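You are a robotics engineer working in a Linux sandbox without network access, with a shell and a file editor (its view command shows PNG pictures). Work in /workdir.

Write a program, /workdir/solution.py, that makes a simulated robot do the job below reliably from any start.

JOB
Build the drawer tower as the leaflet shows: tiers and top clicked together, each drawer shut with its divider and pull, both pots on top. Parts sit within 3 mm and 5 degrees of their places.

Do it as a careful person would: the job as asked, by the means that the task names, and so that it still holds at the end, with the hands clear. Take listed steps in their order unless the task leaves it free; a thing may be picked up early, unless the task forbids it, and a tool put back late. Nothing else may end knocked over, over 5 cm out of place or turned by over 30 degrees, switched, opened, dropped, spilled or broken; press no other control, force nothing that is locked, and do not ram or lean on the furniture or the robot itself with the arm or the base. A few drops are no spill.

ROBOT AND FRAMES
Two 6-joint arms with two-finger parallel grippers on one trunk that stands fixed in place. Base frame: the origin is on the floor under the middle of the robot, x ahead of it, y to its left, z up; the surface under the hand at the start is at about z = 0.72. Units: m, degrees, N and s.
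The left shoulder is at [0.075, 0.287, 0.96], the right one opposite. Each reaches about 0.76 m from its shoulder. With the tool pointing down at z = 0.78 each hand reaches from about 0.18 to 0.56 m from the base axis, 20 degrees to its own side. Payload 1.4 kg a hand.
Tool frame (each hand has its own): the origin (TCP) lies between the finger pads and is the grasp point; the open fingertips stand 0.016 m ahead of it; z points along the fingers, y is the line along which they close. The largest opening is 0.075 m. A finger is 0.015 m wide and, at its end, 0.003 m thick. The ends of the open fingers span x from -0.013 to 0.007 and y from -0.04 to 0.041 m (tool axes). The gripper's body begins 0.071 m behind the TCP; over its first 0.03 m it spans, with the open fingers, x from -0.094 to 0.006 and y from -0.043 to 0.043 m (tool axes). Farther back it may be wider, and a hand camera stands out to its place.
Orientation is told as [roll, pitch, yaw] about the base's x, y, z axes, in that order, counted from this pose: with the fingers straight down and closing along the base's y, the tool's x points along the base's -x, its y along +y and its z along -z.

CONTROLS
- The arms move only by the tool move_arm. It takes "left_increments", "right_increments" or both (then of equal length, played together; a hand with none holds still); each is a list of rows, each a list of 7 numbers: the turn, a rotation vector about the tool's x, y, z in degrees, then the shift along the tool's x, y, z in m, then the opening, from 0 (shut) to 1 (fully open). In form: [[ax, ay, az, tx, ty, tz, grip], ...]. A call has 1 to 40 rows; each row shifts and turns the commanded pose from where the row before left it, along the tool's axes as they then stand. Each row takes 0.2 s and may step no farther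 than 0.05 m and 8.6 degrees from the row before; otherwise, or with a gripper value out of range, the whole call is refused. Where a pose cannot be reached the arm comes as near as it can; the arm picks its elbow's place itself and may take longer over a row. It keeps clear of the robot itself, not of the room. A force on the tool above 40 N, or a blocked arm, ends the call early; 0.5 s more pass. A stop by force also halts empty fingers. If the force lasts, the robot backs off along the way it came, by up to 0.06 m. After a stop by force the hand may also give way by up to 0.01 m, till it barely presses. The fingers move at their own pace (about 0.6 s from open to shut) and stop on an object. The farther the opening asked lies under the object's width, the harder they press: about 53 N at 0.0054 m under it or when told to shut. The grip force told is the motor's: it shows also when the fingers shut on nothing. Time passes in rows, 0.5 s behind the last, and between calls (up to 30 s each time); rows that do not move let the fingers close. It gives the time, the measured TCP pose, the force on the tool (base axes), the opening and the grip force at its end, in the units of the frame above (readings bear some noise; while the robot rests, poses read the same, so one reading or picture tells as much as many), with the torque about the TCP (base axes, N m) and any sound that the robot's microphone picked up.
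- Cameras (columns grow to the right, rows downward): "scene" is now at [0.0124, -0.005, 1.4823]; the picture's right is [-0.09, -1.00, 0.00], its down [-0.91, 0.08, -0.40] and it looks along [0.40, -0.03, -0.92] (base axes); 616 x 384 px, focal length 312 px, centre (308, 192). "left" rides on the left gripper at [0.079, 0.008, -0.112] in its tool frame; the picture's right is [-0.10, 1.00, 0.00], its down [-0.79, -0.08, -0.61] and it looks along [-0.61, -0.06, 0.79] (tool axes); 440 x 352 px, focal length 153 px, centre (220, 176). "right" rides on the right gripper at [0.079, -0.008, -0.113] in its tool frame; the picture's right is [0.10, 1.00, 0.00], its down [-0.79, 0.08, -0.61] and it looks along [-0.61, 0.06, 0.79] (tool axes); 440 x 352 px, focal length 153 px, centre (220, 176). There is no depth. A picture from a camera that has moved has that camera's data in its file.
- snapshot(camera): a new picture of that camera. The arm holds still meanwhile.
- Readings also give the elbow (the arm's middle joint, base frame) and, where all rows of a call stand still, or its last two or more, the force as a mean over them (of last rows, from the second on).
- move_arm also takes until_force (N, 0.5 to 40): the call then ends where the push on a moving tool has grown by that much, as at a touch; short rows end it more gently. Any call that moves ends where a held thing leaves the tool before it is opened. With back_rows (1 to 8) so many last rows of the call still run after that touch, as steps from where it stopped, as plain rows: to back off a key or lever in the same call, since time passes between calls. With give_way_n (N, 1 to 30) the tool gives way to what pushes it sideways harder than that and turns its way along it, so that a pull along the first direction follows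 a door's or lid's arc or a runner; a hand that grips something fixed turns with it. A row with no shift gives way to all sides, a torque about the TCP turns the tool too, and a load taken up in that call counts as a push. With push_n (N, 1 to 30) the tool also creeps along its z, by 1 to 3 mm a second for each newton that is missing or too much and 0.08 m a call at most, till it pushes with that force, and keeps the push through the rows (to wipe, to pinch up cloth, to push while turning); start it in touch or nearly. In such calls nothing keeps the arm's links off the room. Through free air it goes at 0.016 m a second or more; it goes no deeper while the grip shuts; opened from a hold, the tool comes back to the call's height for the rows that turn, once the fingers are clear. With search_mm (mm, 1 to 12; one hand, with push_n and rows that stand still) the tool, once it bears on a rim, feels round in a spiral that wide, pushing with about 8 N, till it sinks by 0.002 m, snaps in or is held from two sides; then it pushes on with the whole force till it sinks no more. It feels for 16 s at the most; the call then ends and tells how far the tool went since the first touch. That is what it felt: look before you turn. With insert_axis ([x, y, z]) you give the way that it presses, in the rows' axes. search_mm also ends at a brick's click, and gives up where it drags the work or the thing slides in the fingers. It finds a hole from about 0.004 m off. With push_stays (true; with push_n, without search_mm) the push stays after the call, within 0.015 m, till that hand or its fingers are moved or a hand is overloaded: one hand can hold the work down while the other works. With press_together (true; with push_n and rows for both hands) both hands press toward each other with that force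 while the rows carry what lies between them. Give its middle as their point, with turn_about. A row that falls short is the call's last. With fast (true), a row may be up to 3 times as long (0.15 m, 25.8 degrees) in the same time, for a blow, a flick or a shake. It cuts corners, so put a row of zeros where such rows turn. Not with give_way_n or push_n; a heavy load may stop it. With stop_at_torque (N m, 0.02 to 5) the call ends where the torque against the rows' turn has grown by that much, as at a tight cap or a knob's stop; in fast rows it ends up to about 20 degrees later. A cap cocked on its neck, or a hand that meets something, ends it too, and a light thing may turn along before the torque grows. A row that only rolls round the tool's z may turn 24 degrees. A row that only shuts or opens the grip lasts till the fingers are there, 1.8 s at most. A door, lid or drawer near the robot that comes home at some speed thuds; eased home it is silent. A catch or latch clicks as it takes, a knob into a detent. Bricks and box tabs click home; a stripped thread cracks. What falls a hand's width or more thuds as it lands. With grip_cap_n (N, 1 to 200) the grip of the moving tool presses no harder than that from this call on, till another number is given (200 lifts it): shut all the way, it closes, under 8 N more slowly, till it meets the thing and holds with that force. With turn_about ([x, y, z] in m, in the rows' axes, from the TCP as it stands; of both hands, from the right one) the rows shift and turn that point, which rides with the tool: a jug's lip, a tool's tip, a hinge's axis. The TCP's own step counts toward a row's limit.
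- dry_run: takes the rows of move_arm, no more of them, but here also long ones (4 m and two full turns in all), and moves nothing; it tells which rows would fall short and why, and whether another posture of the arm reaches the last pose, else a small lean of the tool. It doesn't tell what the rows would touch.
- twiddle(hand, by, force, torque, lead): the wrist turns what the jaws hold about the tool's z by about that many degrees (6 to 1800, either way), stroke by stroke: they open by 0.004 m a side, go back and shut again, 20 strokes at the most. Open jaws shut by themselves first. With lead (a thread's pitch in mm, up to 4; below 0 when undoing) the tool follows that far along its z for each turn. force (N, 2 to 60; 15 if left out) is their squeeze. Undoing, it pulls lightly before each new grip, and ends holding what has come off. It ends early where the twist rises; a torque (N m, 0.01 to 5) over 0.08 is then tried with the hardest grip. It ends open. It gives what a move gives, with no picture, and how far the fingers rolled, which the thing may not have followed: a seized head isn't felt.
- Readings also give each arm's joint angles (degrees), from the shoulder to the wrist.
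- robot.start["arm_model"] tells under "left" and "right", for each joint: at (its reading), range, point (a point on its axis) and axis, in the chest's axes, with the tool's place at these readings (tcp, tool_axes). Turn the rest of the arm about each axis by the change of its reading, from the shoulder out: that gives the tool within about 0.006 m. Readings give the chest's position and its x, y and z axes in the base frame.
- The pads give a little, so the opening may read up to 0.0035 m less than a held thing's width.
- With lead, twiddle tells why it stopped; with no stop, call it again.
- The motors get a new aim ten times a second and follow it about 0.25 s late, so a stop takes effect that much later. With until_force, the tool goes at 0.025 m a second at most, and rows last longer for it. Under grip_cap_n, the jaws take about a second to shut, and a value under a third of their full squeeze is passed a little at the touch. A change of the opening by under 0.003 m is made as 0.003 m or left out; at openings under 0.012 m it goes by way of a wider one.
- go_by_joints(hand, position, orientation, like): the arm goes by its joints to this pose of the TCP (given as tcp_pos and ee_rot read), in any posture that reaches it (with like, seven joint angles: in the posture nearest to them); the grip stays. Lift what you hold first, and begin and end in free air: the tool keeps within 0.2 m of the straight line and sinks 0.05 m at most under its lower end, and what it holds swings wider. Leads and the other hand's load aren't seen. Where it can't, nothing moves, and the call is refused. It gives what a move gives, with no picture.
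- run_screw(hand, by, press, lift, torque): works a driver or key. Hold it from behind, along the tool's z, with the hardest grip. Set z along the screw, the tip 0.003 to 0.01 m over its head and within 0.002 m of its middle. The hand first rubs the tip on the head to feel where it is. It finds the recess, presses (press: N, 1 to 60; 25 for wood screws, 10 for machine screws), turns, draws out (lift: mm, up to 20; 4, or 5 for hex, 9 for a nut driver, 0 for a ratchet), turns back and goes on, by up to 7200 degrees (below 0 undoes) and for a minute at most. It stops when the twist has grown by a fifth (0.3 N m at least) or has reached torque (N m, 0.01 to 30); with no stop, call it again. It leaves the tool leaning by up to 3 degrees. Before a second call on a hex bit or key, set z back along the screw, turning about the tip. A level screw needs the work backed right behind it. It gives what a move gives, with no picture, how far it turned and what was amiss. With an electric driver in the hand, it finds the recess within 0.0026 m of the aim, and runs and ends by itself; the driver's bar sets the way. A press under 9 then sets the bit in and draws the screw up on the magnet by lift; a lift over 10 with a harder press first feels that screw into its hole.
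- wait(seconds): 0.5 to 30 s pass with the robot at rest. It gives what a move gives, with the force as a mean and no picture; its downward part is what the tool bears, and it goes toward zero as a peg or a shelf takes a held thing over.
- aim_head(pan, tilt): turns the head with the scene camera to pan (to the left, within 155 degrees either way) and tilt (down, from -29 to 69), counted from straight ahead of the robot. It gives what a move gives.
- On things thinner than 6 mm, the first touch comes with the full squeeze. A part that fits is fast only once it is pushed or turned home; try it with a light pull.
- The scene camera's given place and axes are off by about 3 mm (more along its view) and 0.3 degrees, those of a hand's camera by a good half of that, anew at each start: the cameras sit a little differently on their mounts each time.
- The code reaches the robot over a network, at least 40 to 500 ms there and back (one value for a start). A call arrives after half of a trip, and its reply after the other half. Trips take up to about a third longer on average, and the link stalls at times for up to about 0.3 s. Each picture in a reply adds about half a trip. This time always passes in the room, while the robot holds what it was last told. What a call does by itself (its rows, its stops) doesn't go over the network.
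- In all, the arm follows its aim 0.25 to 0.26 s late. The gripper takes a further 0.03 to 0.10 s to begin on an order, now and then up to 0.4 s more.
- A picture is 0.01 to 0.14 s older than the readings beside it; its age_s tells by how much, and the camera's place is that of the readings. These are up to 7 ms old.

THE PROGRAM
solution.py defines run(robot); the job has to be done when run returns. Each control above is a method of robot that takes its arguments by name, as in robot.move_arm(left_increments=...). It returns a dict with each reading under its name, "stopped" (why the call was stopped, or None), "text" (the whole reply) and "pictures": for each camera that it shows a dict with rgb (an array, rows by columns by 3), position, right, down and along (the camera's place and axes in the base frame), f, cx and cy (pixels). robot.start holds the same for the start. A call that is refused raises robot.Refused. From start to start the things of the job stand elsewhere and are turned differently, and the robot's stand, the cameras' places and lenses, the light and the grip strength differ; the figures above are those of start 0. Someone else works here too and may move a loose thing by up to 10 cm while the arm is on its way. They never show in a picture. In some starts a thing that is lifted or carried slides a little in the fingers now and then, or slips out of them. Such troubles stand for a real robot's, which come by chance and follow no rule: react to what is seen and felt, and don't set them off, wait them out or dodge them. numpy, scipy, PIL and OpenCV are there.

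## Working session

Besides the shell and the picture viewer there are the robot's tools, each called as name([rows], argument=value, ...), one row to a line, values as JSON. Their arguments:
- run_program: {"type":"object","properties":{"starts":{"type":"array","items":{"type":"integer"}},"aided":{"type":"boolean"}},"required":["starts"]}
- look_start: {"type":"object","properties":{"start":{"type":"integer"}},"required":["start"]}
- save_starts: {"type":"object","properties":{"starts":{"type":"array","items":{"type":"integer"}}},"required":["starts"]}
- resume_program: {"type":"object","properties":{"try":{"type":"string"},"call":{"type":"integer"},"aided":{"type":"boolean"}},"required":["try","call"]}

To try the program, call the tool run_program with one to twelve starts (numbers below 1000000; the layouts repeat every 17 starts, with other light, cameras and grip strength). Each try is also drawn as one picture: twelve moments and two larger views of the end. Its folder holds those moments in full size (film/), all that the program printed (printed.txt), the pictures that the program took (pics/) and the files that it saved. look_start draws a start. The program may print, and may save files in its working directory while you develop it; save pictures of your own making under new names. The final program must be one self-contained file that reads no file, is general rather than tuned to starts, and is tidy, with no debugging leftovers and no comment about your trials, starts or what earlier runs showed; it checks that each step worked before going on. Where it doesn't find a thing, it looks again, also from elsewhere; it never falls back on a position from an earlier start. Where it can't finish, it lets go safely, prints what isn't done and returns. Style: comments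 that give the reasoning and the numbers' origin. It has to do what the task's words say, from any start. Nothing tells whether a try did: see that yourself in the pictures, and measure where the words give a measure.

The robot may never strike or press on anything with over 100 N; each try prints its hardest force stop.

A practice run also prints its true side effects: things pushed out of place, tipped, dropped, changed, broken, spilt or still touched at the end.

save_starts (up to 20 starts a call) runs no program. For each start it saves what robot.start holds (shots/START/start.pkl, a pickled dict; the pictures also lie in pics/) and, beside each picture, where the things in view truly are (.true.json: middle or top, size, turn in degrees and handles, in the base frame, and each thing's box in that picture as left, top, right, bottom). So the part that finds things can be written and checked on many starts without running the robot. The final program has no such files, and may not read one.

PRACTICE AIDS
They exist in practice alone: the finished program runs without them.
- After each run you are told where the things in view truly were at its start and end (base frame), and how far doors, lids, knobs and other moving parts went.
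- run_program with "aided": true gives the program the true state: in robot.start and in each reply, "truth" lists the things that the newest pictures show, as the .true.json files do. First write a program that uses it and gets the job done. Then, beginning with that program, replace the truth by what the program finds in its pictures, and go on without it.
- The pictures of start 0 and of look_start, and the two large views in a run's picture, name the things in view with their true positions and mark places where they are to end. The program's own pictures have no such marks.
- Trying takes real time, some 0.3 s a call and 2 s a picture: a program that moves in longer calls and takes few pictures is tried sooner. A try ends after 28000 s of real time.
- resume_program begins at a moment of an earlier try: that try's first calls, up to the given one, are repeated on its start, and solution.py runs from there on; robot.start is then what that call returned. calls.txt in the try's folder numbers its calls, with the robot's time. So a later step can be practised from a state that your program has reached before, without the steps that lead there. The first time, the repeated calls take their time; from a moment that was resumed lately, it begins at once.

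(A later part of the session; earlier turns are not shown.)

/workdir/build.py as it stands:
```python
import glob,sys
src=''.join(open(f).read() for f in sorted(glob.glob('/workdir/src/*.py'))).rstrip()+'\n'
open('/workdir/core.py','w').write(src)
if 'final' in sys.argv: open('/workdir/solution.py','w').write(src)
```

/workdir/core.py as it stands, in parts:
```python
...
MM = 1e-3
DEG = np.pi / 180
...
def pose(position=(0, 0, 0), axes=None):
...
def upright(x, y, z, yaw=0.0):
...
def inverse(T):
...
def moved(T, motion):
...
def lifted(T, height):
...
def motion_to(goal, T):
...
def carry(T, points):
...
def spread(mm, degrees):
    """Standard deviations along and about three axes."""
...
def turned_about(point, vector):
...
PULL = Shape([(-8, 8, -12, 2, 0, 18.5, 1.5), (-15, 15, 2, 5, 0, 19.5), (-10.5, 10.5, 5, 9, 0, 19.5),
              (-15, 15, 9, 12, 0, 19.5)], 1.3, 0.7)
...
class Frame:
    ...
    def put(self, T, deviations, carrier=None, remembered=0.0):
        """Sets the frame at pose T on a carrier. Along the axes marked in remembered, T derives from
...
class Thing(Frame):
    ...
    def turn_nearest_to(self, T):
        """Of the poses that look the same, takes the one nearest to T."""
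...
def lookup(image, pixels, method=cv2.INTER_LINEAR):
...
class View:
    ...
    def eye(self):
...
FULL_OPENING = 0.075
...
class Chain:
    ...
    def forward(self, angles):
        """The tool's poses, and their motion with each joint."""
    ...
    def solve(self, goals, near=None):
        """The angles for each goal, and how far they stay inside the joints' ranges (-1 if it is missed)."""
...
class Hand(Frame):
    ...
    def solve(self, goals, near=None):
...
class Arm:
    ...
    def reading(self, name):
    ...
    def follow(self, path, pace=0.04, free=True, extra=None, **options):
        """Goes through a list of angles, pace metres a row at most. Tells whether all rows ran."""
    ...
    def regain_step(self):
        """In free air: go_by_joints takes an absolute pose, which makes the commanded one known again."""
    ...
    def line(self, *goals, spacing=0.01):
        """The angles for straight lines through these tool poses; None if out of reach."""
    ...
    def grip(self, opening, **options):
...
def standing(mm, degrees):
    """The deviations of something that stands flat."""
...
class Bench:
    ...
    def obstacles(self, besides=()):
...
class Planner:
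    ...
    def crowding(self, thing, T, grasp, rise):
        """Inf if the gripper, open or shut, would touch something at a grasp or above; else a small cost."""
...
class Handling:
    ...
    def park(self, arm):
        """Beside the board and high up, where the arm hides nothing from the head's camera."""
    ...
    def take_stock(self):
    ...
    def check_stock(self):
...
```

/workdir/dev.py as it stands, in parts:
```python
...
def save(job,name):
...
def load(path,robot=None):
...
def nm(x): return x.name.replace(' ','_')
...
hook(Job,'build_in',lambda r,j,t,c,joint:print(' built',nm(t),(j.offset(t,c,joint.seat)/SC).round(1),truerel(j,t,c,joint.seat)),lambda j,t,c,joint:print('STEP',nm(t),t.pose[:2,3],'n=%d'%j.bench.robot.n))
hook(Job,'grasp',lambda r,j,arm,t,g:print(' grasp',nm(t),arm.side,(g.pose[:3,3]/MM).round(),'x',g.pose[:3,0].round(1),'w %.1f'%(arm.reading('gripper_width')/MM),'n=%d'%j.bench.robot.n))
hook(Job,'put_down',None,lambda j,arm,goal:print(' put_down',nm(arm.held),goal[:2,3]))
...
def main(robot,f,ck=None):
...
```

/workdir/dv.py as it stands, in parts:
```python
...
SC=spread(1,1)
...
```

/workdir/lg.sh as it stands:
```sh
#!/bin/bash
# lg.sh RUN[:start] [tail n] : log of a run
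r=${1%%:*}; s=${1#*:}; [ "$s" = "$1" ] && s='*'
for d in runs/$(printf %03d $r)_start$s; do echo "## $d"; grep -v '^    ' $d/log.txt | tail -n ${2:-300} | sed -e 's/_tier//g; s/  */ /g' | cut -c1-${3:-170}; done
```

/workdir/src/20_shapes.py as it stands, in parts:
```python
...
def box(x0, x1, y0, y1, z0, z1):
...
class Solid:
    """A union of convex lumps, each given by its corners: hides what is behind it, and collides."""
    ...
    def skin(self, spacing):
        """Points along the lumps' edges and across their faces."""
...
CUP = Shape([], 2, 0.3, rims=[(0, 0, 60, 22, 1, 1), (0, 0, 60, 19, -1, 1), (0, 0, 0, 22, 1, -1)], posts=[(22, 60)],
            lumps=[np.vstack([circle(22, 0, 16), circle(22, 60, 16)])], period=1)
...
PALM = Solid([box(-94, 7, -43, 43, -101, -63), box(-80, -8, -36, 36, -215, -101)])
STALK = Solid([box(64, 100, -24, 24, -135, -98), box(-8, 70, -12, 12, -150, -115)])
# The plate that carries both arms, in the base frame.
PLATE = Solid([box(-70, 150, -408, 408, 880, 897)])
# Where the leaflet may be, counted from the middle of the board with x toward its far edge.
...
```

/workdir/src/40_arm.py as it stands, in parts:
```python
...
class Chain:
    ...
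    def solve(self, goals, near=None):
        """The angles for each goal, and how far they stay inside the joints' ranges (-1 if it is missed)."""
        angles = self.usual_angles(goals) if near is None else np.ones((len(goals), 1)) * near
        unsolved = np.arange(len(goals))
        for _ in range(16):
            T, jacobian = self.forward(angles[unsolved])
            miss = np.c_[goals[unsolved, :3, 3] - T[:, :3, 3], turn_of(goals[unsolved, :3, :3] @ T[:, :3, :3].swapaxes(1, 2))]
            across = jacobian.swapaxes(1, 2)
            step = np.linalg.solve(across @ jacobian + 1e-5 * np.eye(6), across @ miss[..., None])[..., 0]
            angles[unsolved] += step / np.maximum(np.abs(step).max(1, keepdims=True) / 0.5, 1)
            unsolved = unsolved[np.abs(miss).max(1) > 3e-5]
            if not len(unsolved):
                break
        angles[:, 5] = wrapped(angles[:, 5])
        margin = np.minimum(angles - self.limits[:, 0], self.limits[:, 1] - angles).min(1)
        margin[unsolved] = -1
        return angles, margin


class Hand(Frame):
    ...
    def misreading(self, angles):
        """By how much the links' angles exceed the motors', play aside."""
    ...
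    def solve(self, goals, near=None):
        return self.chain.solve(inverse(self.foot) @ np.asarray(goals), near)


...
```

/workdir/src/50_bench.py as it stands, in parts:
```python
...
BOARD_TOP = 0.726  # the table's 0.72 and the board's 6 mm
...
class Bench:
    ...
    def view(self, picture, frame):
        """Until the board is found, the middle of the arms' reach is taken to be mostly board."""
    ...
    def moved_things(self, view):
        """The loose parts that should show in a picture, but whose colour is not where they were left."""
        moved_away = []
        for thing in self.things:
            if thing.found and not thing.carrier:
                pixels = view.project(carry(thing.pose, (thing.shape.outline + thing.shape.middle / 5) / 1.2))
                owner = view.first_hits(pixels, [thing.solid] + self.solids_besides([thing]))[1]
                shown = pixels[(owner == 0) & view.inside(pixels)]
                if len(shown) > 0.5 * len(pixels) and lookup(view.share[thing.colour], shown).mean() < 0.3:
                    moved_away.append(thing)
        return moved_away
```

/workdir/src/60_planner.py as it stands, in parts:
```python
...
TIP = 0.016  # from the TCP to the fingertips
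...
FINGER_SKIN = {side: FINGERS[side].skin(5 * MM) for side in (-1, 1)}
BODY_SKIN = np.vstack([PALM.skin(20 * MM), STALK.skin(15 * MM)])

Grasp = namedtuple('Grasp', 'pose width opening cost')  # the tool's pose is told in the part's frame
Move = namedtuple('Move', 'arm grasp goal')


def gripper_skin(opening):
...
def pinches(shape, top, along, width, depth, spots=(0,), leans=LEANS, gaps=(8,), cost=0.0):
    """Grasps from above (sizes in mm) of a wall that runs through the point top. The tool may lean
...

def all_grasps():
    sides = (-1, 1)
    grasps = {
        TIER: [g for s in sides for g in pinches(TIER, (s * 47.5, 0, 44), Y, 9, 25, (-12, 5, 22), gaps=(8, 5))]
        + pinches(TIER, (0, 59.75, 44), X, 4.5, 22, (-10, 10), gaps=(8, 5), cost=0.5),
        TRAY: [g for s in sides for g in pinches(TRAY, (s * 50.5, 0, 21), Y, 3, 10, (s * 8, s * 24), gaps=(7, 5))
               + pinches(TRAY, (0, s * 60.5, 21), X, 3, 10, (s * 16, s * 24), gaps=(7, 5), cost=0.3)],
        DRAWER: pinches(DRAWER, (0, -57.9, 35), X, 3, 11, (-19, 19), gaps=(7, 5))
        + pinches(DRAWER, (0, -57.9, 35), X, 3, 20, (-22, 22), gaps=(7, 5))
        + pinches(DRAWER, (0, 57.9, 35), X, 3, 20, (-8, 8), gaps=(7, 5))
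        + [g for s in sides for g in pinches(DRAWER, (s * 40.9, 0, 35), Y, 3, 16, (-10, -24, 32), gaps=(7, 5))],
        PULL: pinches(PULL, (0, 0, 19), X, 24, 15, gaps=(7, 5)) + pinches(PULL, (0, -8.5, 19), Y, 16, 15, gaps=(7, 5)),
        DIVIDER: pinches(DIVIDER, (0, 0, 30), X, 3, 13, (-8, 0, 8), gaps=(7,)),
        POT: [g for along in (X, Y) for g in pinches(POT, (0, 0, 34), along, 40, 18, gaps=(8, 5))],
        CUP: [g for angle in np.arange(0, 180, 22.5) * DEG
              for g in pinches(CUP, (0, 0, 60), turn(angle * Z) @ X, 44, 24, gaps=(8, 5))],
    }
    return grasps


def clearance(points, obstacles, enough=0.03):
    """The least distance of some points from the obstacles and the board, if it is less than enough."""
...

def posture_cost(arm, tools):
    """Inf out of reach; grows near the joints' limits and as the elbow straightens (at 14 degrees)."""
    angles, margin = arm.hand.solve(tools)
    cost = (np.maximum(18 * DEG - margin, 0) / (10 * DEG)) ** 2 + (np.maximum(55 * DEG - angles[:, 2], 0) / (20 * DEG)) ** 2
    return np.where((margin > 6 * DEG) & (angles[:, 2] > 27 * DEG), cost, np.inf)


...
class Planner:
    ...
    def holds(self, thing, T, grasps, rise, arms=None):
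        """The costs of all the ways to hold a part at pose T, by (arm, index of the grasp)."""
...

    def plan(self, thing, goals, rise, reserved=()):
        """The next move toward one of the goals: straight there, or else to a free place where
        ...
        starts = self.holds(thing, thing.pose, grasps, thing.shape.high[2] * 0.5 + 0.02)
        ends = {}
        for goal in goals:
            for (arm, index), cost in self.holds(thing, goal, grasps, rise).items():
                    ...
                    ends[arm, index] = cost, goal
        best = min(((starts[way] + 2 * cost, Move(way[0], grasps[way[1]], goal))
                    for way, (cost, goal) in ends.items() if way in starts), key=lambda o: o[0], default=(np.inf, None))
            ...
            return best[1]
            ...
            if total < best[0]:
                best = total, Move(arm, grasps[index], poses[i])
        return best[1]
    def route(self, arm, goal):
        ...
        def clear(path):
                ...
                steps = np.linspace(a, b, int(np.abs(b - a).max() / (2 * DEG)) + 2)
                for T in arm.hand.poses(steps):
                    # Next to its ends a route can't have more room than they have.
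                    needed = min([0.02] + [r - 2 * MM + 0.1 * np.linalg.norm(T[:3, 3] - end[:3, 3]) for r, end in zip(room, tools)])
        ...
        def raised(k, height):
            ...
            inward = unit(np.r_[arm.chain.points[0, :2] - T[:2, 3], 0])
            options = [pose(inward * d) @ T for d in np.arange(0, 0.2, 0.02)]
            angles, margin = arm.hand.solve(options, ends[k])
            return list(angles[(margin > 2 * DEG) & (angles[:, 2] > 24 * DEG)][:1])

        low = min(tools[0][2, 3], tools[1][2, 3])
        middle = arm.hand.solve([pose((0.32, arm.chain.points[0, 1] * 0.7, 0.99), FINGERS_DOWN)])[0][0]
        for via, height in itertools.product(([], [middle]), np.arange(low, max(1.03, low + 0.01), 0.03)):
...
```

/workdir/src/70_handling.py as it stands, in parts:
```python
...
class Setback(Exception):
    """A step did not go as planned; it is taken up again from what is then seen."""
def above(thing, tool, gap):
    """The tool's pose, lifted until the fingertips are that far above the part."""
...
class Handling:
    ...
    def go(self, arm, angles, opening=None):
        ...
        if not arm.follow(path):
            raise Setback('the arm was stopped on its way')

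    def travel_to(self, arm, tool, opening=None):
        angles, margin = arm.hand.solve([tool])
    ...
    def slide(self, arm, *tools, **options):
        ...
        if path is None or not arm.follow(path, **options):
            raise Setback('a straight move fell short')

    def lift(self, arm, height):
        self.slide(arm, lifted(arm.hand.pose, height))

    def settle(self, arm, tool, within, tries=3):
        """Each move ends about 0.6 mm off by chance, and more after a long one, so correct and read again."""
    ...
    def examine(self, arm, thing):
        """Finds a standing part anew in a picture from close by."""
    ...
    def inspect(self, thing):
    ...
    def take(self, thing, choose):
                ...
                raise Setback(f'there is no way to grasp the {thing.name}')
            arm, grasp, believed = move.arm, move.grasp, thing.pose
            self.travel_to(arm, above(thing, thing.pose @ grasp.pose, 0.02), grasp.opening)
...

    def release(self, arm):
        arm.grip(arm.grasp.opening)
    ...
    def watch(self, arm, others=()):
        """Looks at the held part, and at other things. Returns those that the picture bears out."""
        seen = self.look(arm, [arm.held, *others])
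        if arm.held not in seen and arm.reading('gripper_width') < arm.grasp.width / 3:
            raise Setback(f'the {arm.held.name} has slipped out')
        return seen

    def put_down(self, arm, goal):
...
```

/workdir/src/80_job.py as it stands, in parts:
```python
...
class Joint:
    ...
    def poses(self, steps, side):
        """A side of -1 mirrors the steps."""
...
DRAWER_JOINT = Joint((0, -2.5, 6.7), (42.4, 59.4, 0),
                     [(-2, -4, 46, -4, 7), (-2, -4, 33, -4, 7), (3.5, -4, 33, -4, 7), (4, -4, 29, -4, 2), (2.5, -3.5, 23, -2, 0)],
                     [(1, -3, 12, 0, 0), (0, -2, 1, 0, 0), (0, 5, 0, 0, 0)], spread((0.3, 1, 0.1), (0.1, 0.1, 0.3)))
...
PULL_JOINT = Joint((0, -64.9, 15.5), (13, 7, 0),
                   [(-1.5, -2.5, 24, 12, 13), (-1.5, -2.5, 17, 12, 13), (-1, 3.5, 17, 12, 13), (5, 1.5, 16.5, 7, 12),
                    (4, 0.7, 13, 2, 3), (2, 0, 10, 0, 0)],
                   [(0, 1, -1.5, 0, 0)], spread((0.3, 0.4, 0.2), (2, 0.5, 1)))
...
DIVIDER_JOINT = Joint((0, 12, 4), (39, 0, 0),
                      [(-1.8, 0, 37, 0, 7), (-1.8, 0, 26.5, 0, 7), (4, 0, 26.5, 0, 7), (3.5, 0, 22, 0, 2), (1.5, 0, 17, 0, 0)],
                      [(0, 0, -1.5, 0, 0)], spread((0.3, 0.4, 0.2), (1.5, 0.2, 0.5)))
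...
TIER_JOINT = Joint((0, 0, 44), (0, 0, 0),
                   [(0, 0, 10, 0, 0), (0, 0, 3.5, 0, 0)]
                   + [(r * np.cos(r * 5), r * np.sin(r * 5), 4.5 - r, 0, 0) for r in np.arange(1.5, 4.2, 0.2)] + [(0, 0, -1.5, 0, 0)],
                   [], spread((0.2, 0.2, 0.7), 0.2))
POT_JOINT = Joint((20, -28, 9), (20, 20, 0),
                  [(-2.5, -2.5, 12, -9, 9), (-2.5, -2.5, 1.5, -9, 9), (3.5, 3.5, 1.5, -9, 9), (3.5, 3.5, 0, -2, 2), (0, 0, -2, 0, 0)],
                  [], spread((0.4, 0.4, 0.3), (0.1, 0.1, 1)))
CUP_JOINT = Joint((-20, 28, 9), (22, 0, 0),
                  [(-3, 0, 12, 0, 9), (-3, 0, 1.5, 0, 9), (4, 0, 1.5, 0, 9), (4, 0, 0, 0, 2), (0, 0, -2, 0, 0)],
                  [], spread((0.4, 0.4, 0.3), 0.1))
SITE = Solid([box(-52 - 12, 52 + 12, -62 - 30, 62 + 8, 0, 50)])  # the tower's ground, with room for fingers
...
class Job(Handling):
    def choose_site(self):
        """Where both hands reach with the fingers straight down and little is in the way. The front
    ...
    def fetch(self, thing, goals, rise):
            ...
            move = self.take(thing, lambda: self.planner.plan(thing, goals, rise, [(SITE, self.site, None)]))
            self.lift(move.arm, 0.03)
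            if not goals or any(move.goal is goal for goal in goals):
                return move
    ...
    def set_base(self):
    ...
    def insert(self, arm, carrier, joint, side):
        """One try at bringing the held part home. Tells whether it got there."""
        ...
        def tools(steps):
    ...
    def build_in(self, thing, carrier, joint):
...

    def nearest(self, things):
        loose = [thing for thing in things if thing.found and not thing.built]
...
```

```bash
cd /workdir && python3 - <<'E'
p='src/20_shapes.py'; s=open(p).read()
s=s.replace('''# The plate that carries both arms, in the base frame.
''','''# The plate that carries both arms, in the base frame, and what the robot keeps off it (dry_run tells).
KEPT_OFF = Solid([box(-96, 9, -73, 73, -215, -60), box(-70, 9, -53, 53, -60, 16), box(0, 102, -26, 26, -150, -96)])
''')
open(p,'w').write(s)
p='src/60_planner.py'; s=open(p).read()
s=s.replace('''BODY_SKIN = np.vstack([PALM.skin(20 * MM), STALK.skin(15 * MM)])
''','''BODY_SKIN = np.vstack([PALM.skin(20 * MM), STALK.skin(15 * MM)])
KEPT_OFF_SKIN = KEPT_OFF.skin(20 * MM)
''')
s=s.replace('''def posture_cost(arm, tools):''','''def at_plate(tools, margin):
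    """Which of these poses the robot would refuse. It goes by its readings, which are some mm off."""
    refused = tools[:, 0, 3] + 0.1 * np.minimum(-tools[:, 0, 2], 0) < 0.28
    points = KEPT_OFF_SKIN @ tools[refused, :3, :3].swapaxes(1, 2) + tools[refused, None, :3, 3]
    refused[refused] = ((points > PLATE.low - margin) & (points < PLATE.high + margin)).all(2).any(1)
    return refused


def posture_cost(arm, tools):''')
s=s.replace('''    return np.where((margin > 6 * DEG) & (angles[:, 2] > 27 * DEG), cost, np.inf)''','''    possible = (margin > 6 * DEG) & (angles[:, 2] > 27 * DEG)
    possible[possible] = ~at_plate(arm.chain.forward(angles[possible])[0], 0.012)
    return np.where(possible, cost, np.inf)''')
s=s.replace('''                for T in arm.hand.poses(steps):
''','''                if at_plate(arm.chain.forward(steps[1:])[0], 0.009).any():
                    return False
                for T in arm.hand.poses(steps):
''')
s=s.replace('''            options = [pose(inward * d) @ T for d in np.arange(0, 0.2, 0.02)]
            angles, margin = arm.hand.solve(options, ends[k])
            return list(angles[(margin > 2 * DEG) & (angles[:, 2] > 24 * DEG)][:1])

        low = min(tools[0][2, 3], tools[1][2, 3])
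''','''            options = [pose(inward * d) @ T for d in np.r_[0:0.2:0.02, -0.02:-0.12:-0.02]]
            angles, margin = arm.hand.solve(options, ends[k])
            return list(angles[(margin > 2 * DEG) & (angles[:, 2] > 24 * DEG) & ~at_plate(arm.chain.forward(angles)[0], 0.02)][:1])

        # Loose parts may have been moved, so all but short ways lead over the tallest of them.
        low = min(T[2, 3] for T in tools)
        if np.linalg.norm((tools[0] - tools[1])[:2, 3]) > 0.04:
            low = max(low, *(T[2, 3] - carry(T, points)[:, 2].min() + BOARD_TOP + CUP.high[2] + 0.02 for T in tools))
''')
open(p,'w').write(s)
p='src/50_bench.py'; s=open(p).read()
s=s.replace('''        """The loose parts that should show in a picture, but whose colour is not where they were left."""''','''        """The loose parts in whose place the picture shows bare board."""''')
s=s.replace("lookup(view.share[thing.colour], shown).mean() < 0.3","lookup(view.share['board'], shown).mean() > 0.55")
open(p,'w').write(s)
E
python3 build.py; cat > solution.py <<'E'
import sys; sys.path.insert(0,'/workdir')
from dev import *
def f(j):
    for k,step in enumerate(j.steps()):
        if k<1: continue
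        j.check_stock(); j.build_in(*step); save(j,'s%d'%k)
    for a in j.bench.arms: j.park(a)
def run(robot): main(robot,f,'/workdir/runs/024_start1/ck_s0.pkl')
E
python3 - <<'E'
p='/workdir/src/80_job.py'; s=open(p).read()
old=s[s.index("    def nearest(self, things):"):]
new='''    def next_step(self):
        """The first step of the leaflet that is not done yet, as (parts that would do, carrier, joint)."""
        bench = self.bench

        def built_on(carrier, things):
            return next((thing for thing in things if thing.built and thing.carrier is carrier), None)

        steps = []
        for tier, upper in zip(bench.tiers, [*bench.tiers[1:], bench.tray]):
            drawer = built_on(tier, bench.drawers)
            steps += [(bench.drawers, tier, DRAWER_JOINT), (bench.pulls, drawer, PULL_JOINT),
                      (bench.dividers, drawer, DIVIDER_JOINT), ([upper], tier, TIER_JOINT)]
        steps += [([bench.pot], bench.tray, POT_JOINT), ([bench.cup], bench.tray, CUP_JOINT)]
        return next((step for step in steps if not built_on(step[1], step[0])), None)

    def nearest(self, things):
        loose = [thing for thing in things if thing.found and not thing.built]
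        return min(loose, key=lambda thing: np.linalg.norm(thing.pose[:3, 3] - self.site[:3, 3]))
'''
s=s.replace(old,new); open(p,'w').write(s)
E
python3 build.py; cat > mk.sh <<'E'
#!/bin/bash
# mk.sh [RUN:start ck] : dev solution.py, from the start or from a checkpoint (prints try and call)
cd /workdir; python3 build.py
if [ -n "$1" ]; then r=${1%%:*}; s=${1#*:}; d=runs/$(printf %03d $r)_start$s; ck="'/workdir/$d/ck_$2.pkl'"; grep "checkpoint $2 " $d/log.txt; else ck=None; fi
cat > solution.py <<F
import sys; sys.path.insert(0,'/workdir')
from dev import *
def run(robot): main(robot,whole,$ck)
F
E
chmod +x mk.sh; cat >> dev.py <<'E'
def whole(j):
    if j.bench.board is None: j.take_stock(); j.choose_site(); save(j,'stock')
    if not j.bench.tiers[0].built: j.set_base(); save(j,'base')
    while (step:=j.next_step()):
        j.check_stock(); j.build_in(j.nearest(step[0]),*step[1:]); save(j,'s%d'%(sum(t.built for t in j.bench.things)-2))
    for a in j.bench.arms: j.park(a)
E
./mk.sh 24:1 s0
```

```text
== checkpoint s0 call 84 t=171 real 228
```

resume_program(try="024_start1", call=84, aided=true)

```text
start 1: the program ran to its end; ended at 179 s after 4 calls; force stops 0; side effects: none; picture: runs/026_start1/film.png
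truly, at the start (base frame, m): drawer tier middle [0.428, -0.024, 0.751], turned -89.0 degrees; drawer pull middle [0.296, -0.273, 0.736], turned 97.0 degrees; small drawer middle [0.311, 0.165, 0.743], turned 35.0 degrees; drawer divider middle [0.491, -0.323, 0.741], turned -89.0 degrees; drawer pull middle [0.199, -0.228, 0.736], turned -104.0 degrees; small drawer middle [0.255, -0.084, 0.743], turned -85.0 degrees; drawer divider middle [0.439, -0.324, 0.741], turned -89.0 degrees; drawer divider middle [0.387, -0.325, 0.741], turned -89.0 degrees; drawer pull middle [0.308, -0.373, 0.736], turned 168.0 degrees; small drawer middle [0.226, 0.316, 0.743], turned 169.0 degrees; pen cup middle [0.286, -0.184, 0.756], turned -69.0 degrees; clip pot middle [0.31, 0.048, 0.743], turned 12.0 degrees; drawer tier middle [0.466, 0.338, 0.751], turned 29.0 degrees; drawer tier middle [0.492, 0.112, 0.751], turned 84.0 degrees; top tray middle [0.486, -0.184, 0.736], turned 37.0 degrees; work board middle [0.358, -0.026, 0.727], turned -89.0 degrees
truly, at the end (base frame, m): drawer tier middle [0.342, -0.022, 0.751], turned -45.0 degrees; drawer pull middle [0.296, -0.273, 0.736], turned 97.0 degrees; small drawer middle [0.341, -0.023, 0.75], turned -45.0 degrees; drawer divider middle [0.491, -0.323, 0.741], turned -89.0 degrees; drawer pull middle [0.199, -0.228, 0.736], turned -104.0 degrees; small drawer middle [0.24, -0.43, 0.743], turned -179.0 degrees; drawer divider middle [0.439, -0.324, 0.741], turned -89.0 degrees; drawer divider middle [0.387, -0.325, 0.741], turned -89.0 degrees; drawer pull middle [0.308, -0.373, 0.736], turned 168.0 degrees; small drawer middle [0.226, 0.316, 0.743], turned 169.0 degrees; pen cup middle [0.286, -0.184, 0.756], turned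 -69.0 degrees; clip pot middle [0.252, 0.07, 0.743], turned 47.0 degrees; drawer tier middle [0.466, 0.338, 0.751], turned 29.0 degrees; drawer tier middle [0.492, 0.112, 0.751], turned 84.0 degrees; top tray middle [0.486, -0.184, 0.736], turned 37.0 degrees; work board middle [0.358, -0.026, 0.727], turned -89.0 degrees
Traceback (most recent call last):
  File "/workdir/core.py", line 1490, in take
    raise Setback(f'there is no way to grasp the {thing.name}')
core.Setback: there is no way to grasp the pull
```

```bash
cd /workdir && ./lg.sh 26 100 150
```

```text
## runs/026_start1
STEP pull [ 0.199 -0.228] n=85
 look 88 0.1s drawer:117/1.00/0.98 drawer:53/1.00/0.99 purple:100/0.94/0.97 top_tray:72/0.92/0.91
Traceback (most recent call last):
 File "/workdir/dev.py", line 75, in main
 File "/workdir/dev.py", line 83, in whole
 File "/workdir/dev.py", line 61, in g
 File "/workdir/core.py", line 1664, in build_in
 File "/workdir/core.py", line 1618, in fetch
 File "/workdir/core.py", line 1490, in take
core.Setback: there is no way to grasp the pull
```

```bash
cd /workdir && cat > t9.py <<'E'
from dev import *
from t4 import true_bench
for k in ('drawer pull','small drawer','pen cup','clip pot','drawer divider','drawer tier','top tray'):
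    P=np.array([t['centre'][:2] for s in range(17) for t in json.load(open('shots/%d/pics/000_scene.true.json'%s))['things'] if t['name']==k])
    print(k,len(P),'x',np.sort(P[:,0])[:6],np.sort(P[:,0])[-4:],'y',P[:,1].min(),P[:,1].max())
j=load('runs/024_start1/ck_s0.pkl'); arm=j.bench.arms[1]; print(np.degrees(arm.chain.limits))
G=j.planner.grasps[PULL]; print(len(G))
for g in G[::2]:
    tools=np.array([upright(.199,-.228,.726,-104*DEG)@g.pose]); tools=np.r_[tools,pose(.03*Z)@tools]
    a,m=arm.hand.solve(tools); print(tools[0,:3,0],tools[0,:3,2],(m/DEG).round(),(a[0]/DEG).round(),at_plate(arm.chain.forward(a)[0],.012),at_plate(arm.chain.forward(a)[0],.003))
E
python3 t9.py; cat t4.py | head -30
```

```text
drawer pull 51 x [0.186 0.189 0.199 0.208 0.232 0.239] [0.372 0.377 0.424 0.462] y -0.417 -0.025
small drawer 51 x [0.222 0.223 0.226 0.229 0.246 0.251] [0.395 0.403 0.405 0.421] y -0.135 0.468
pen cup 17 x [0.204 0.215 0.218 0.247 0.269 0.276] [0.389 0.404 0.434 0.449] y -0.377 -0.112
clip pot 17 x [0.257 0.286 0.291 0.299 0.301 0.301] [0.361 0.408 0.417 0.456] y -0.037 0.16
drawer divider 51 x [0.376 0.38  0.381 0.383 0.387 0.42 ] [0.571 0.585 0.585 0.637] y -0.38 -0.199
drawer tier 51 x [0.399 0.428 0.428 0.43  0.431 0.441] [0.582 0.582 0.596 0.632] y -0.092 0.443
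top tray 17 x [0.449 0.449 0.463 0.486 0.493 0.5  ] [0.54  0.545 0.545 0.577] y -0.254 -0.031
[[-148.  173.]
 [ -88.  118.]
 [   2.  175.]
 [ -88.   88.]
 [   2.  178.]
 [-118.  118.]]
38
[-0.242 -0.97   0.   ] [ 0.  0. -1.] [16. 18.] [ 44.  11. 159.  10.  89. -32.] [ True  True] [ True  True]
[-0.242 -0.97   0.   ] [ 0.  0. -1.] [16. 18.] [ 44.  11. 159.  10.  89. -32.] [ True  True] [ True  True]
[-0.234 -0.937  0.259] [-0.063 -0.251 -0.966] [29. 30.] [ 50.  25. 146.  23.  95. -25.] [ True  True] [ True  True]
[-0.234 -0.937  0.259] [-0.063 -0.251 -0.966] [29. 30.] [ 50.  25. 146.  23.  95. -25.] [ True  True] [ True  True]
[-0.234 -0.937 -0.259] [ 0.063  0.251 -0.966] [4. 7.] [ 32.   0. 171.  -1.  79. -43.] [ True  True] [ True  True]
[-0.234 -0.937 -0.259] [ 0.063  0.251 -0.966] [4. 7.] [ 32.   0. 171.  -1.  79. -43.] [ True  True] [ True  True]
[-0.21 -0.84  0.5 ] [-0.121 -0.485 -0.866] [43. 42.] [ 54.  39. 132.  37. 100. -19.] [ True  True] [ True  True]
[-0.21 -0.84  0.5 ] [-0.121 -0.485 -0.866] [43. 42.] [ 54.  39. 132.  37. 100. -19.] [ True  True] [ True  True]
[-0.21 -0.84 -0.5 ] [ 0.121  0.485 -0.866] [-4. -0.] [ 13.  -2. 179. -10.  63. -59.] [ True  True] [ True  True]
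[-0.21 -0.84 -0.5 ] [ 0.121  0.485 -0.866] [-4. -0.] [ 13.  -2. 179. -10.  63. -59.] [ True  True] [ True  True]
[-0.18  -0.721  0.669] [-0.162 -0.649 -0.743] [39. 34.] [ 57.  51. 121.  49. 102. -15.] [ True  True] [ True  True]
[-0.18  -0.721  0.669] [-0.162 -0.649 -0.743] [39. 34.] [ 57.  51. 121.  49. 102. -15.] [ True  True] [ True  True]
[-0.18  -0.721 -0.669] [ 0.162  0.649 -0.743] [-4. -2.] [ -7.   9. 179. -13.  48. -81.] [ True  True] [ True  True]
[-0.18  -0.721 -0.669] [ 0.162  0.649 -0.743] [-4. -2.] [ -7.   9. 179. -13.  48. -81.] [ True  True] [ True  True]
[ 0.97  -0.242  0.   ] [ 0.  0. -1.] [2. 5.] [  55.   -0.  173.    8.   89. -111.] [ True  True] [ True  True]
[ 0.937 -0.234  0.259] [ 0.251 -0.063 -0.966] [-0.  2.] [ 80.   9. 175.  -3. 104. -86.] [ True  True] [ True  True]
[ 0.84 -0.21  0.5 ] [ 0.485 -0.121 -0.866] [6. 5.] [101.  28. 169.  -4. 116. -62.] [ True  True] [ True  True]
[ 0.721 -0.18   0.669] [ 0.649 -0.162 -0.743] [14. 13.] [112.  42. 161.   4. 122. -46.] [ True  True] [ True  True]
[-0.721  0.18  -0.669] [ 0.649 -0.162 -0.743] [0. 2.] [ 80.  10. 175.  -0. 131.  95.] [ True  True] [ True  True]
from dv import *
import sys
def true_bench(s):
    st=pickle.load(open(f'shots/{s}/start.pkl','rb')); tr=json.load(open(f'shots/{s}/pics/000_scene.true.json'))['things']
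    b=Bench(Fake(st)); tiers=sorted([t for t in tr if t['name']=='drawer tier'],key=lambda t:t['centre'][1])
    left=list(b.things)
    for t in tr:
        if t['name']=='work board': b.board=upright(*t['centre'][:2],.726,(t['yaw']+90)*DEG); b.fixed.append((LEAFLET,b.board,None))
        if t['name'] not in KIND: continue
        th=[b.tiers[0],b.tiers[2],b.tiers[1]][tiers.index(t)] if t in tiers else next(x for x in left if x.shape is KIND[t['name']])
        left.remove(th); th.put(upright(*t['centre'][:2],.726,t['yaw']*DEG),standing(1,1)); th.found=True
    return b
if __name__=='__main__':
    t=time.time(); G=all_grasps(); print(time.time()-t,[len(g) for g in G.values()],len(gripper_skin(.02)))
    for s in (0,15):
        b=true_bench(s); p=Planner(b)
        for th in b.things:
            t=time.time(); goal=upright(.36,0,.726+.1,-90*DEG)
            m=p.plan(th,[goal@upright(0,0,0,a) for a in np.arange(0,2*np.pi-.01,max(th.shape.period,90*DEG))],p.grasps[th.shape],.04)
            print(s,th.name,th.pose[:2,3],'%.1fs'%(time.time()-t),m and (m.arm.side,m.grasp.pose[:3,3]/MM,round(m.grasp.cost,2),m.goal[:3,3]))
```

```bash
cd /workdir && python3 - <<'E'
p='src/60_planner.py'; s=open(p).read()
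s=s.replace('''Move = namedtuple('Move', 'arm grasp goal')
''','''Move = namedtuple('Move', 'arm grasp goal skew')
''')
s=s.replace('''def all_grasps():''','''def skewed(grasp, angle):
    """A grasp with the pads tipped against the part's faces; the squeeze then tips the part with them."""
    return grasp._replace(pose=grasp.pose @ turned_about(0.6 * TIP * Z, angle * X),
                          opening=min(grasp.opening + 0.015 * abs(angle), FULL_OPENING))


def all_grasps():''')
s=s.replace('''pinches(PULL, (0, -8.5, 19), Y, 16, 15, gaps=(7, 5)),''','''pinches(PULL, (0, -8.5, 19), Y, 16, 15, gaps=(7, 5))
        + pinches(PULL, (0, 7, 19), Y, 30, 15, gaps=(7, 5)),''')
old=s[s.index("    def plan(self, thing"):s.index("        ends = {}\n")]
new='''    def ways_to_take(self, thing):
        """The costs of the ways to get hold of a part, and the least skew that allows any."""
        grasps = self.grasps[thing.shape]
        for arm in self.bench.arms:
            if arm.held is thing:
                return {(arm, next(i for i, grasp in enumerate(grasps) if grasp is arm.grasp)): 0.0}, 0.0
        for skew in np.radians([0, 14, -14, 24, -24, 33, -33]):
            ways = self.holds(thing, thing.pose, [skewed(grasp, skew) for grasp in grasps], thing.shape.high[2] * 0.5 + 0.02)
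            if ways:
                return ways, skew
        return {}, 0.0

    def plan(self, thing, goals, rise, reserved=()):
        """The next move toward one of the goals: straight there, or else to a free place where
        a better grasp can be had. Without goals, just to a free place."""
        grasps = self.grasps[thing.shape]
        starts, skew = self.ways_to_take(thing)
'''
s=s.replace(old,new)
s=s.replace("Move(way[0], grasps[way[1]], goal))","Move(way[0], grasps[way[1]], goal, skew))").replace("Move(arm, grasps[index], poses[i])","Move(arm, grasps[index], poses[i], skew)")
open(p,'w').write(s)

p='src/70_handling.py'; s=open(p).read()
old=s[s.index("            arm, grasp, believed = move.arm"):s.index("    def release(self, arm):")]
new='''            arm, approach, believed = move.arm, skewed(move.grasp, move.skew), thing.pose
            self.travel_to(arm, above(thing, thing.pose @ approach.pose, 0.02), approach.opening)
            if not self.examine(arm, thing):
                self.inspect(thing)
                continue
            thing.turn_nearest_to(believed)
            if np.abs(motion_to(thing.pose, believed) / spread(8, 8)).max() < 1:
                self.grasp(arm, thing, move.grasp, move.skew)
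                return move
        raise Setback(f'the {thing.name} was elsewhere each time')

    def grasp(self, arm, thing, grasp, skew):
        """Takes the part and lifts it a little."""
        approach = skewed(grasp, skew)
        tool = thing.pose @ approach.pose
        self.slide(arm, above(thing, tool, 0.005), tool)
        self.settle(arm, tool, 1.5 * MM)
        error = motion_to(inverse(arm.hand.pose) @ thing.pose @ approach.pose, np.eye(4))
        if skew:  # a hard grip would jam the part against the board or in its holder
            arm.grip(0.0, grip_cap_n=6)
            self.slide(arm, lifted(tool, 0.015), pace=0.005, free=False)
        if not -4.5 * MM < arm.grip(0.0, grip_cap_n=200) - grasp.width < 2 * MM or arm.reading('gripper_width') < 1 * MM:
            arm.grip(approach.opening)
            raise Setback(f'the fingers missed the {thing.name}')
        # The pads square the part up and centre it; within their plane it stays as it stood.
        across = np.abs(grasp.pose[:3, 1])
        thing.put(arm.hand.pose @ moved(np.eye(4), error * (1, 0, 1, 0, 1, 0)) @ inverse(grasp.pose),
                  spread(0.6, 0.6) + spread(4, 4) * np.r_[1 - across, across] * abs(skew), arm.hand,
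                  remembered=np.r_[1 - across, across])
        arm.held, arm.grasp = thing, grasp
        self.slide(arm, lifted(tool, 0.03))

'''
s=s.replace(old,new)
s=s.replace('''    def lift(self, arm, height):
        self.slide(arm, lifted(arm.hand.pose, height))

''','')
s=s.replace('''        if arm.held not in seen and arm.reading('gripper_width') < arm.grasp.width / 3:
            raise Setback(f'the {arm.held.name} has slipped out')
        return seen
''','''        self.check_grip(arm)
        return seen

    def check_grip(self, arm):
        thing = arm.held
        if thing and arm.reading('gripper_width') < arm.grasp.width / 3:
            arm.held, thing.found, thing.examined = None, False, False
            thing.put(thing.pose, np.zeros(6))
            raise Setback(f'the {thing.name} has slipped out')

    def back_off(self, arm):
        """Straight up out of whatever the hand has got into, as far as the arm reaches."""
        if arm.hand.pose[2, 3] < 0.96:
            lines = (arm.line(lifted(arm.hand.pose, height)) for height in (0.06, 0.04, 0.025, 0.012))
            arm.follow(next((line for line in lines if line), []), pace=0.015)
        arm.regain_step()
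''')
s=s.replace('''            raise Setback('the arm was stopped on its way')
''','''            raise Setback('the arm was stopped on its way')
        self.check_grip(arm)
''')
s=s.replace('''            raise Setback('a straight move fell short')
''','''            raise Setback('a straight move fell short')
        self.check_grip(arm)
''')
open(p,'w').write(s)

p='src/80_job.py'; s=open(p).read()
s=s.replace("            self.lift(move.arm, 0.03)\n","")
s+='''
    def recover(self):
        """After a setback: hands clear and empty."""
        for arm in self.bench.arms:
            if arm not in self.parked:
                self.back_off(arm)
            if arm.held:
                self.watch(arm)
                move = self.planner.plan(arm.held, [], 0.04, [(SITE, self.site, None)])
                if move is None:
                    raise Setback(f'there is no place for the {arm.held.name}')
                self.put_down(arm, move.goal)
'''
open(p,'w').write(s)
s=open('dev.py').read()
s=s.replace("lambda r,j,arm,t,g:print(' grasp',nm(t),arm.side,","lambda r,j,arm,t,g,skew:print(' grasp',nm(t),arm.side,'skew %.0f'%(skew/DEG)*bool(skew),")
s=s[:s.index("def whole(j):")]+'''def whole(j):
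    if j.bench.board is None: j.take_stock(); j.choose_site(); save(j,'stock')
    fails=0; bad=False
    while (step:=j.next_step()) and fails<4:
        try:
            if bad: j.recover(); bad=False
            j.check_stock()
            if not j.bench.tiers[0].built: j.set_base(); save(j,'base')
            j.build_in(j.nearest(step[0]),*step[1:]); save(j,'s%d'%(sum(t.built for t in j.bench.things)-2)); fails=0
        except Setback as e:
            print('SETBACK n=%d'%j.bench.robot.n,e,[f.name for f in traceback.extract_tb(e.__traceback__) if f.name!='g'][1:]); fails+=1; bad=True
    for a in j.bench.arms: j.park(a)
'''
open('dev.py','w').write(s)
E
./mk.sh 24:1 s0
```

```text
== checkpoint s0 call 84 t=171 real 228
```

resume_program(try="024_start1", call=84, aided=true)

```text
start 1: the program ran to its end; ended at 190 s after 11 calls; force stops 0; side effects: none; picture: runs/027_start1/film.png
truly, at the start (base frame, m): drawer tier middle [0.428, -0.024, 0.751], turned -89.0 degrees; drawer pull middle [0.296, -0.273, 0.736], turned 97.0 degrees; small drawer middle [0.311, 0.165, 0.743], turned 35.0 degrees; drawer divider middle [0.491, -0.323, 0.741], turned -89.0 degrees; drawer pull middle [0.199, -0.228, 0.736], turned -104.0 degrees; small drawer middle [0.255, -0.084, 0.743], turned -85.0 degrees; drawer divider middle [0.439, -0.324, 0.741], turned -89.0 degrees; drawer divider middle [0.387, -0.325, 0.741], turned -89.0 degrees; drawer pull middle [0.308, -0.373, 0.736], turned 168.0 degrees; small drawer middle [0.226, 0.316, 0.743], turned 169.0 degrees; pen cup middle [0.286, -0.184, 0.756], turned -69.0 degrees; clip pot middle [0.31, 0.048, 0.743], turned 12.0 degrees; drawer tier middle [0.466, 0.338, 0.751], turned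 29.0 degrees; drawer tier middle [0.492, 0.112, 0.751], turned 84.0 degrees; top tray middle [0.486, -0.184, 0.736], turned 37.0 degrees; work board middle [0.358, -0.026, 0.727], turned -89.0 degrees
truly, at the end (base frame, m): drawer tier middle [0.342, -0.022, 0.751], turned -45.0 degrees; drawer pull middle [0.296, -0.273, 0.736], turned 97.0 degrees; small drawer middle [0.341, -0.023, 0.75], turned -45.0 degrees; drawer divider middle [0.491, -0.323, 0.741], turned -89.0 degrees; drawer pull middle [0.199, -0.228, 0.736], turned -104.0 degrees; small drawer middle [0.24, -0.43, 0.743], turned -179.0 degrees; drawer divider middle [0.439, -0.324, 0.741], turned -89.0 degrees; drawer divider middle [0.387, -0.325, 0.741], turned -89.0 degrees; drawer pull middle [0.308, -0.373, 0.736], turned 168.0 degrees; small drawer middle [0.226, 0.316, 0.743], turned 169.0 degrees; pen cup middle [0.286, -0.184, 0.756], turned -69.0 degrees; clip pot middle [0.252, 0.07, 0.743], turned 47.0 degrees; drawer tier middle [0.466, 0.338, 0.751], turned 29.0 degrees; drawer tier middle [0.492, 0.112, 0.751], turned 84.0 degrees; top tray middle [0.486, -0.184, 0.736], turned 37.0 degrees
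```

```bash
cd /workdir && ./lg.sh 27 300 150 | grep -v '^ look [0-9]* [0-9.]*s [^JL]*$'
```

```text
## runs/027_start1
STEP pull [ 0.199 -0.228] n=85
SETBACK n=88 there is no way to grasp the pull ['build_in', 'fetch', 'take']
STEP pull [ 0.198 -0.228] n=90
SETBACK n=90 there is no way to grasp the pull ['build_in', 'fetch', 'take']
STEP pull [ 0.198 -0.228] n=92
SETBACK n=92 there is no way to grasp the pull ['build_in', 'fetch', 'take']
STEP pull [ 0.198 -0.228] n=94
SETBACK n=94 there is no way to grasp the pull ['build_in', 'fetch', 'take']
```

```bash
cd /workdir && cat > t9.py <<'E'
from dev import *
j=load('runs/024_start1/ck_s0.pkl'); b=j.bench; P=j.planner
th=min(b.pulls,key=lambda t:t.pose[0,3])
goal=b.tiers[0].pose@DRAWER_JOINT.seat@PULL_JOINT.seat
ends=P.holds(th,goal,P.grasps[PULL],PULL_JOINT.rise); print(len(ends),sorted((round(c,1),a.side,i) for (a,i),c in ends.items())[:6])
for x in (.186,.199):
  for yaw in range(-180,180,30):
    th.put(upright(x,-.228,.726,(yaw+16)*DEG),standing(1,1)); t=time.time()
    w,sk=P.ways_to_take(th); m=P.plan(th,[goal],PULL_JOINT.rise,[(SITE,j.site,None)])
    print(x,yaw+16,len(w),round(sk/DEG),m and (m.goal[:2,3],round(m.grasp.cost,1)),'%.1f'%(time.time()-t))
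E
python3 t9.py
```

```text
16 [(np.float64(0.0), 'left', 28), (np.float64(0.2), 'left', 29), (np.float64(0.5), 'left', 1), (np.float64(0.5), 'right', 1), (np.float64(0.6), 'left', 9), (np.float64(0.6), 'right', 8)]
0.186 -164 0 0 None 0.6
0.186 -134 0 0 None 0.5
0.186 -104 0 0 None 0.5
0.186 -74 0 0 None 0.6
0.186 -44 0 0 None 0.5
0.186 -14 0 0 None 0.5
0.186 16 0 0 None 0.6
0.186 46 0 0 None 0.6
0.186 76 0 0 None 0.5
0.186 106 0 0 None 0.6
0.186 136 0 0 None 0.6
0.186 166 0 0 None 0.5
0.199 -164 0 0 None 0.8
0.199 -134 0 0 None 0.7
0.199 -104 0 0 None 0.6
0.199 -74 0 0 None 0.8
0.199 -44 0 0 None 0.7
0.199 -14 0 0 None 0.6
0.199 16 0 0 None 0.8
0.199 46 0 0 None 0.7
0.199 76 0 0 None 0.7
0.199 106 0 0 None 0.9
0.199 136 0 0 None 0.8
0.199 166 0 0 None 0.7
```

```bash
cd /workdir && cat > t9.py <<'E'
from dev import *
j=load('runs/024_start1/ck_s0.pkl'); b=j.bench; P=j.planner; arm=b.arms[1]
th=min(b.pulls,key=lambda t:t.pose[0,3]); th.put(upright(.199,-.228,.726,-104*DEG),standing(1,1))
for g in P.grasps[PULL]:
    tools=np.array([th.pose@g.pose]); tools=np.r_[tools,pose(.03*Z)@tools]
    if tools[0,0,2]<-.2:
        a,m=arm.hand.solve(tools); F=arm.chain.forward(a)[0]; print(g.width,tools[0,:3,0],tools[0,:3,2],(m/DEG).round(),[at_plate(F,k)*1 for k in(0,.006,.012)],P.crowding(th,th.pose,g,.03),F[0,:3,3]-tools[0,:3,3])
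E
python3 t9.py
```

```text
0.03 [-0.937  0.234  0.259] [-0.251  0.063 -0.966] [29. 30.] [array([1, 1]), array([1, 1]), array([1, 1])] inf [-0.03   0.003  0.001]
0.03 [-0.937  0.234  0.259] [-0.251  0.063 -0.966] [29. 30.] [array([1, 1]), array([1, 1]), array([1, 1])] inf [-0.03   0.003  0.001]
0.03 [ 0.937 -0.234 -0.259] [-0.251  0.063 -0.966] [-19. -19.] [array([1, 1]), array([1, 1]), array([1, 1])] inf [-0.03   0.003  0.001]
0.03 [ 0.937 -0.234 -0.259] [-0.251  0.063 -0.966] [-19. -19.] [array([1, 1]), array([1, 1]), array([1, 1])] inf [-0.03   0.003  0.001]
0.03 [-0.84  0.21  0.5 ] [-0.485  0.121 -0.866] [43. 43.] [array([1, 0]), array([1, 1]), array([1, 1])] inf [-0.03   0.003  0.001]
0.03 [-0.84  0.21  0.5 ] [-0.485  0.121 -0.866] [43. 43.] [array([1, 0]), array([1, 1]), array([1, 1])] inf [-0.03   0.003  0.001]
0.03 [ 0.84 -0.21 -0.5 ] [-0.485  0.121 -0.866] [-32. -32.] [array([1, 1]), array([1, 1]), array([1, 1])] inf [-0.03   0.003  0.001]
0.03 [ 0.84 -0.21 -0.5 ] [-0.485  0.121 -0.866] [-32. -32.] [array([1, 1]), array([1, 1]), array([1, 1])] inf [-0.03   0.003  0.001]
0.03 [-0.721  0.18   0.669] [-0.649  0.162 -0.743] [39. 34.] [array([0, 0]), array([0, 0]), array([0, 0])] inf [-0.03   0.003  0.   ]
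0.03 [-0.721  0.18   0.669] [-0.649  0.162 -0.743] [39. 34.] [array([0, 0]), array([0, 0]), array([0, 0])] inf [-0.03   0.003  0.   ]
0.03 [ 0.721 -0.18  -0.669] [-0.649  0.162 -0.743] [-41. -41.] [array([0, 1]), array([0, 1]), array([0, 1])] inf [-0.03   0.003  0.   ]
0.03 [ 0.721 -0.18  -0.669] [-0.649  0.162 -0.743] [-41. -41.] [array([0, 1]), array([0, 1]), array([0, 1])] inf [-0.03   0.003  0.   ]
```

```bash
cd /workdir && python3 - <<'E'
p='src/40_arm.py'; s=open(p).read()
s=s.replace('''        """The angles for each goal, and how far they stay inside the joints' ranges (-1 if it is missed)."""''','''        """The angles for each goal, and whether they meet it."""''')
s=s.replace('''        margin = np.minimum(angles - self.limits[:, 0], self.limits[:, 1] - angles).min(1)
        margin[unsolved] = -1
        return angles, margin
''','''        return angles, ~np.isin(np.arange(len(goals)), unsolved)
''')
s=s.replace('''        return self.chain.solve(inverse(self.foot) @ np.asarray(goals), near)
''','''        """The angles for each goal, and their margins."""
        angles, met = self.chain.solve(inverse(self.foot) @ np.asarray(goals), near)
        return angles, np.where(met, self.margins(angles), -1)

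    def margins(self, angles):
        """How far the motors stay inside their ranges; -1 where the robot would stop short of its plate."""
        motors, limits = angles - self.misreading(angles), self.chain.limits
        margins = np.minimum(motors - limits[:, 0], limits[:, 1] - motors).min(1)
        tools = self.chain.forward(motors)[0]
        near = np.flatnonzero((margins > 0) & (tools[:, 0, 3] < 0.3))
        points = KEPT_OFF @ tools[near, :3, :3].swapaxes(1, 2) + tools[near, None, :3, 3]
        margins[near[((points > PLATE.low - 6 * MM) & (points < PLATE.high + 6 * MM)).all(2).any(1)]] = -1
        return margins
''')
open(p,'w').write(s)
p='src/20_shapes.py'; s=open(p).read()
s=s.replace("KEPT_OFF = Solid([box(-96, 9, -73, 73, -215, -60), box(-70, 9, -53, 53, -60, 16), box(0, 102, -26, 26, -150, -96)])","KEPT_OFF = Solid([box(-96, 9, -73, 73, -215, -60), box(-70, 9, -53, 53, -60, 16), box(0, 102, -26, 26, -150, -96)]).skin(0.02)")
open(p,'w').write(s)
p='src/60_planner.py'; s=open(p).read()
s=s.replace("KEPT_OFF_SKIN = KEPT_OFF.skin(20 * MM)\n","")
s=s[:s.index("def at_plate(")]+s[s.index("def posture_cost("):]
s=s.replace('''    possible = (margin > 6 * DEG) & (angles[:, 2] > 27 * DEG)
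    possible[possible] = ~at_plate(arm.chain.forward(angles[possible])[0], 0.012)
    return np.where(possible, cost, np.inf)''','''    return np.where((margin > 6 * DEG) & (angles[:, 2] > 27 * DEG), cost, np.inf)''')
s=s.replace("if at_plate(arm.chain.forward(steps[1:])[0], 0.009).any():","if arm.hand.margins(steps[1:]).min() < 0:")
s=s.replace(" & ~at_plate(arm.chain.forward(angles)[0], 0.02)]","]")
open(p,'w').write(s)
E
python3 build.py; cat > t9.py <<'E'
from dev import *
j=load('runs/024_start1/ck_s0.pkl'); b=j.bench; P=j.planner; arm=b.arms[1]
print((b.belief.values[arm.hand.slot].reshape(4,6)/np.array([[DEG]*6]*3+[SC])).round(1))
th=min(b.pulls,key=lambda t:t.pose[0,3])
goal=b.tiers[0].pose@DRAWER_JOINT.seat@PULL_JOINT.seat
for x in (.186,.199):
  for yaw in range(-180,0,22):
    th.put(upright(x,-.228,.726,(yaw+10)*DEG),standing(1,1)); t=time.time()
    w,sk=P.ways_to_take(th); m=P.plan(th,[goal],PULL_JOINT.rise,[(SITE,j.site,None)])
    print(x,yaw+10,len(w),round(sk/DEG),m and (m.goal[:2,3],round(m.grasp.cost,1)),'%.1f'%(time.time()-t))
th.put(upright(.199,-.228,.726,-104*DEG),standing(1,1))
for g in P.grasps[PULL]:
    tools=np.array([th.pose@g.pose]); tools=np.r_[tools,pose(.03*Z)@tools]
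    if tools[0,0,2]<-.2 and tools[0,0,0]<0:
        a,m=arm.hand.solve(tools); pts=carry(tools[0],gripper_skin(g.opening)); print(g.width,tools[0,:3,0],tools[0,:3,2],(m/DEG).round(),[round(clearance(pts+Z*h,o)*1e3) for o in ([],b.fixed,b.obstacles([th])) for h in (0,.03)])
E
python3 t9.py
```

```text
[[ 0.   0.8 -0.1  6.7 -0.1  0.9]
 [ 0.   0.2 -0.3  1.4  3.7  0.2]
 [-0.   0.  -0.  -0.   0.  -0. ]
 [26.5 -3.2 -3.3 -0.  -0.2  0. ]]
0.186 -170 0 0 None 1.0
0.186 -148 0 0 None 0.8
0.186 -126 0 0 None 0.7
0.186 -104 0 0 None 0.8
0.186 -82 0 0 None 1.0
0.186 -60 0 0 None 0.8
0.186 -38 0 0 None 0.7
0.186 -16 0 0 None 0.7
0.186 6 0 0 None 1.0
0.199 -170 0 0 None 1.2
0.199 -148 0 0 None 0.9
0.199 -126 0 0 None 0.9
0.199 -104 0 0 None 1.0
0.199 -82 0 0 None 1.1
0.199 -60 0 0 None 1.0
0.199 -38 0 0 None 0.8
0.199 -16 0 0 None 1.0
0.199 6 0 0 None 1.2
0.03 [-0.937  0.234  0.259] [-0.251  0.063 -0.966] [-57. -57.] [2, 30, -7, -4, -7, -4]
0.03 [-0.937  0.234  0.259] [-0.251  0.063 -0.966] [-57. -57.] [2, 30, -7, -4, -7, -4]
0.03 [-0.84  0.21  0.5 ] [-0.485  0.121 -0.866] [-57. -57.] [0, 30, 0, 21, -3, 1]
0.03 [-0.84  0.21  0.5 ] [-0.485  0.121 -0.866] [-57. -57.] [0, 30, 0, 21, -2, 2]
0.03 [-0.721  0.18   0.669] [-0.649  0.162 -0.743] [45. 40.] [-10, 20, -10, 20, -10, -1]
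0.03 [-0.721  0.18   0.669] [-0.649  0.162 -0.743] [45. 40.] [-10, 20, -10, 20, -10, -1]
```

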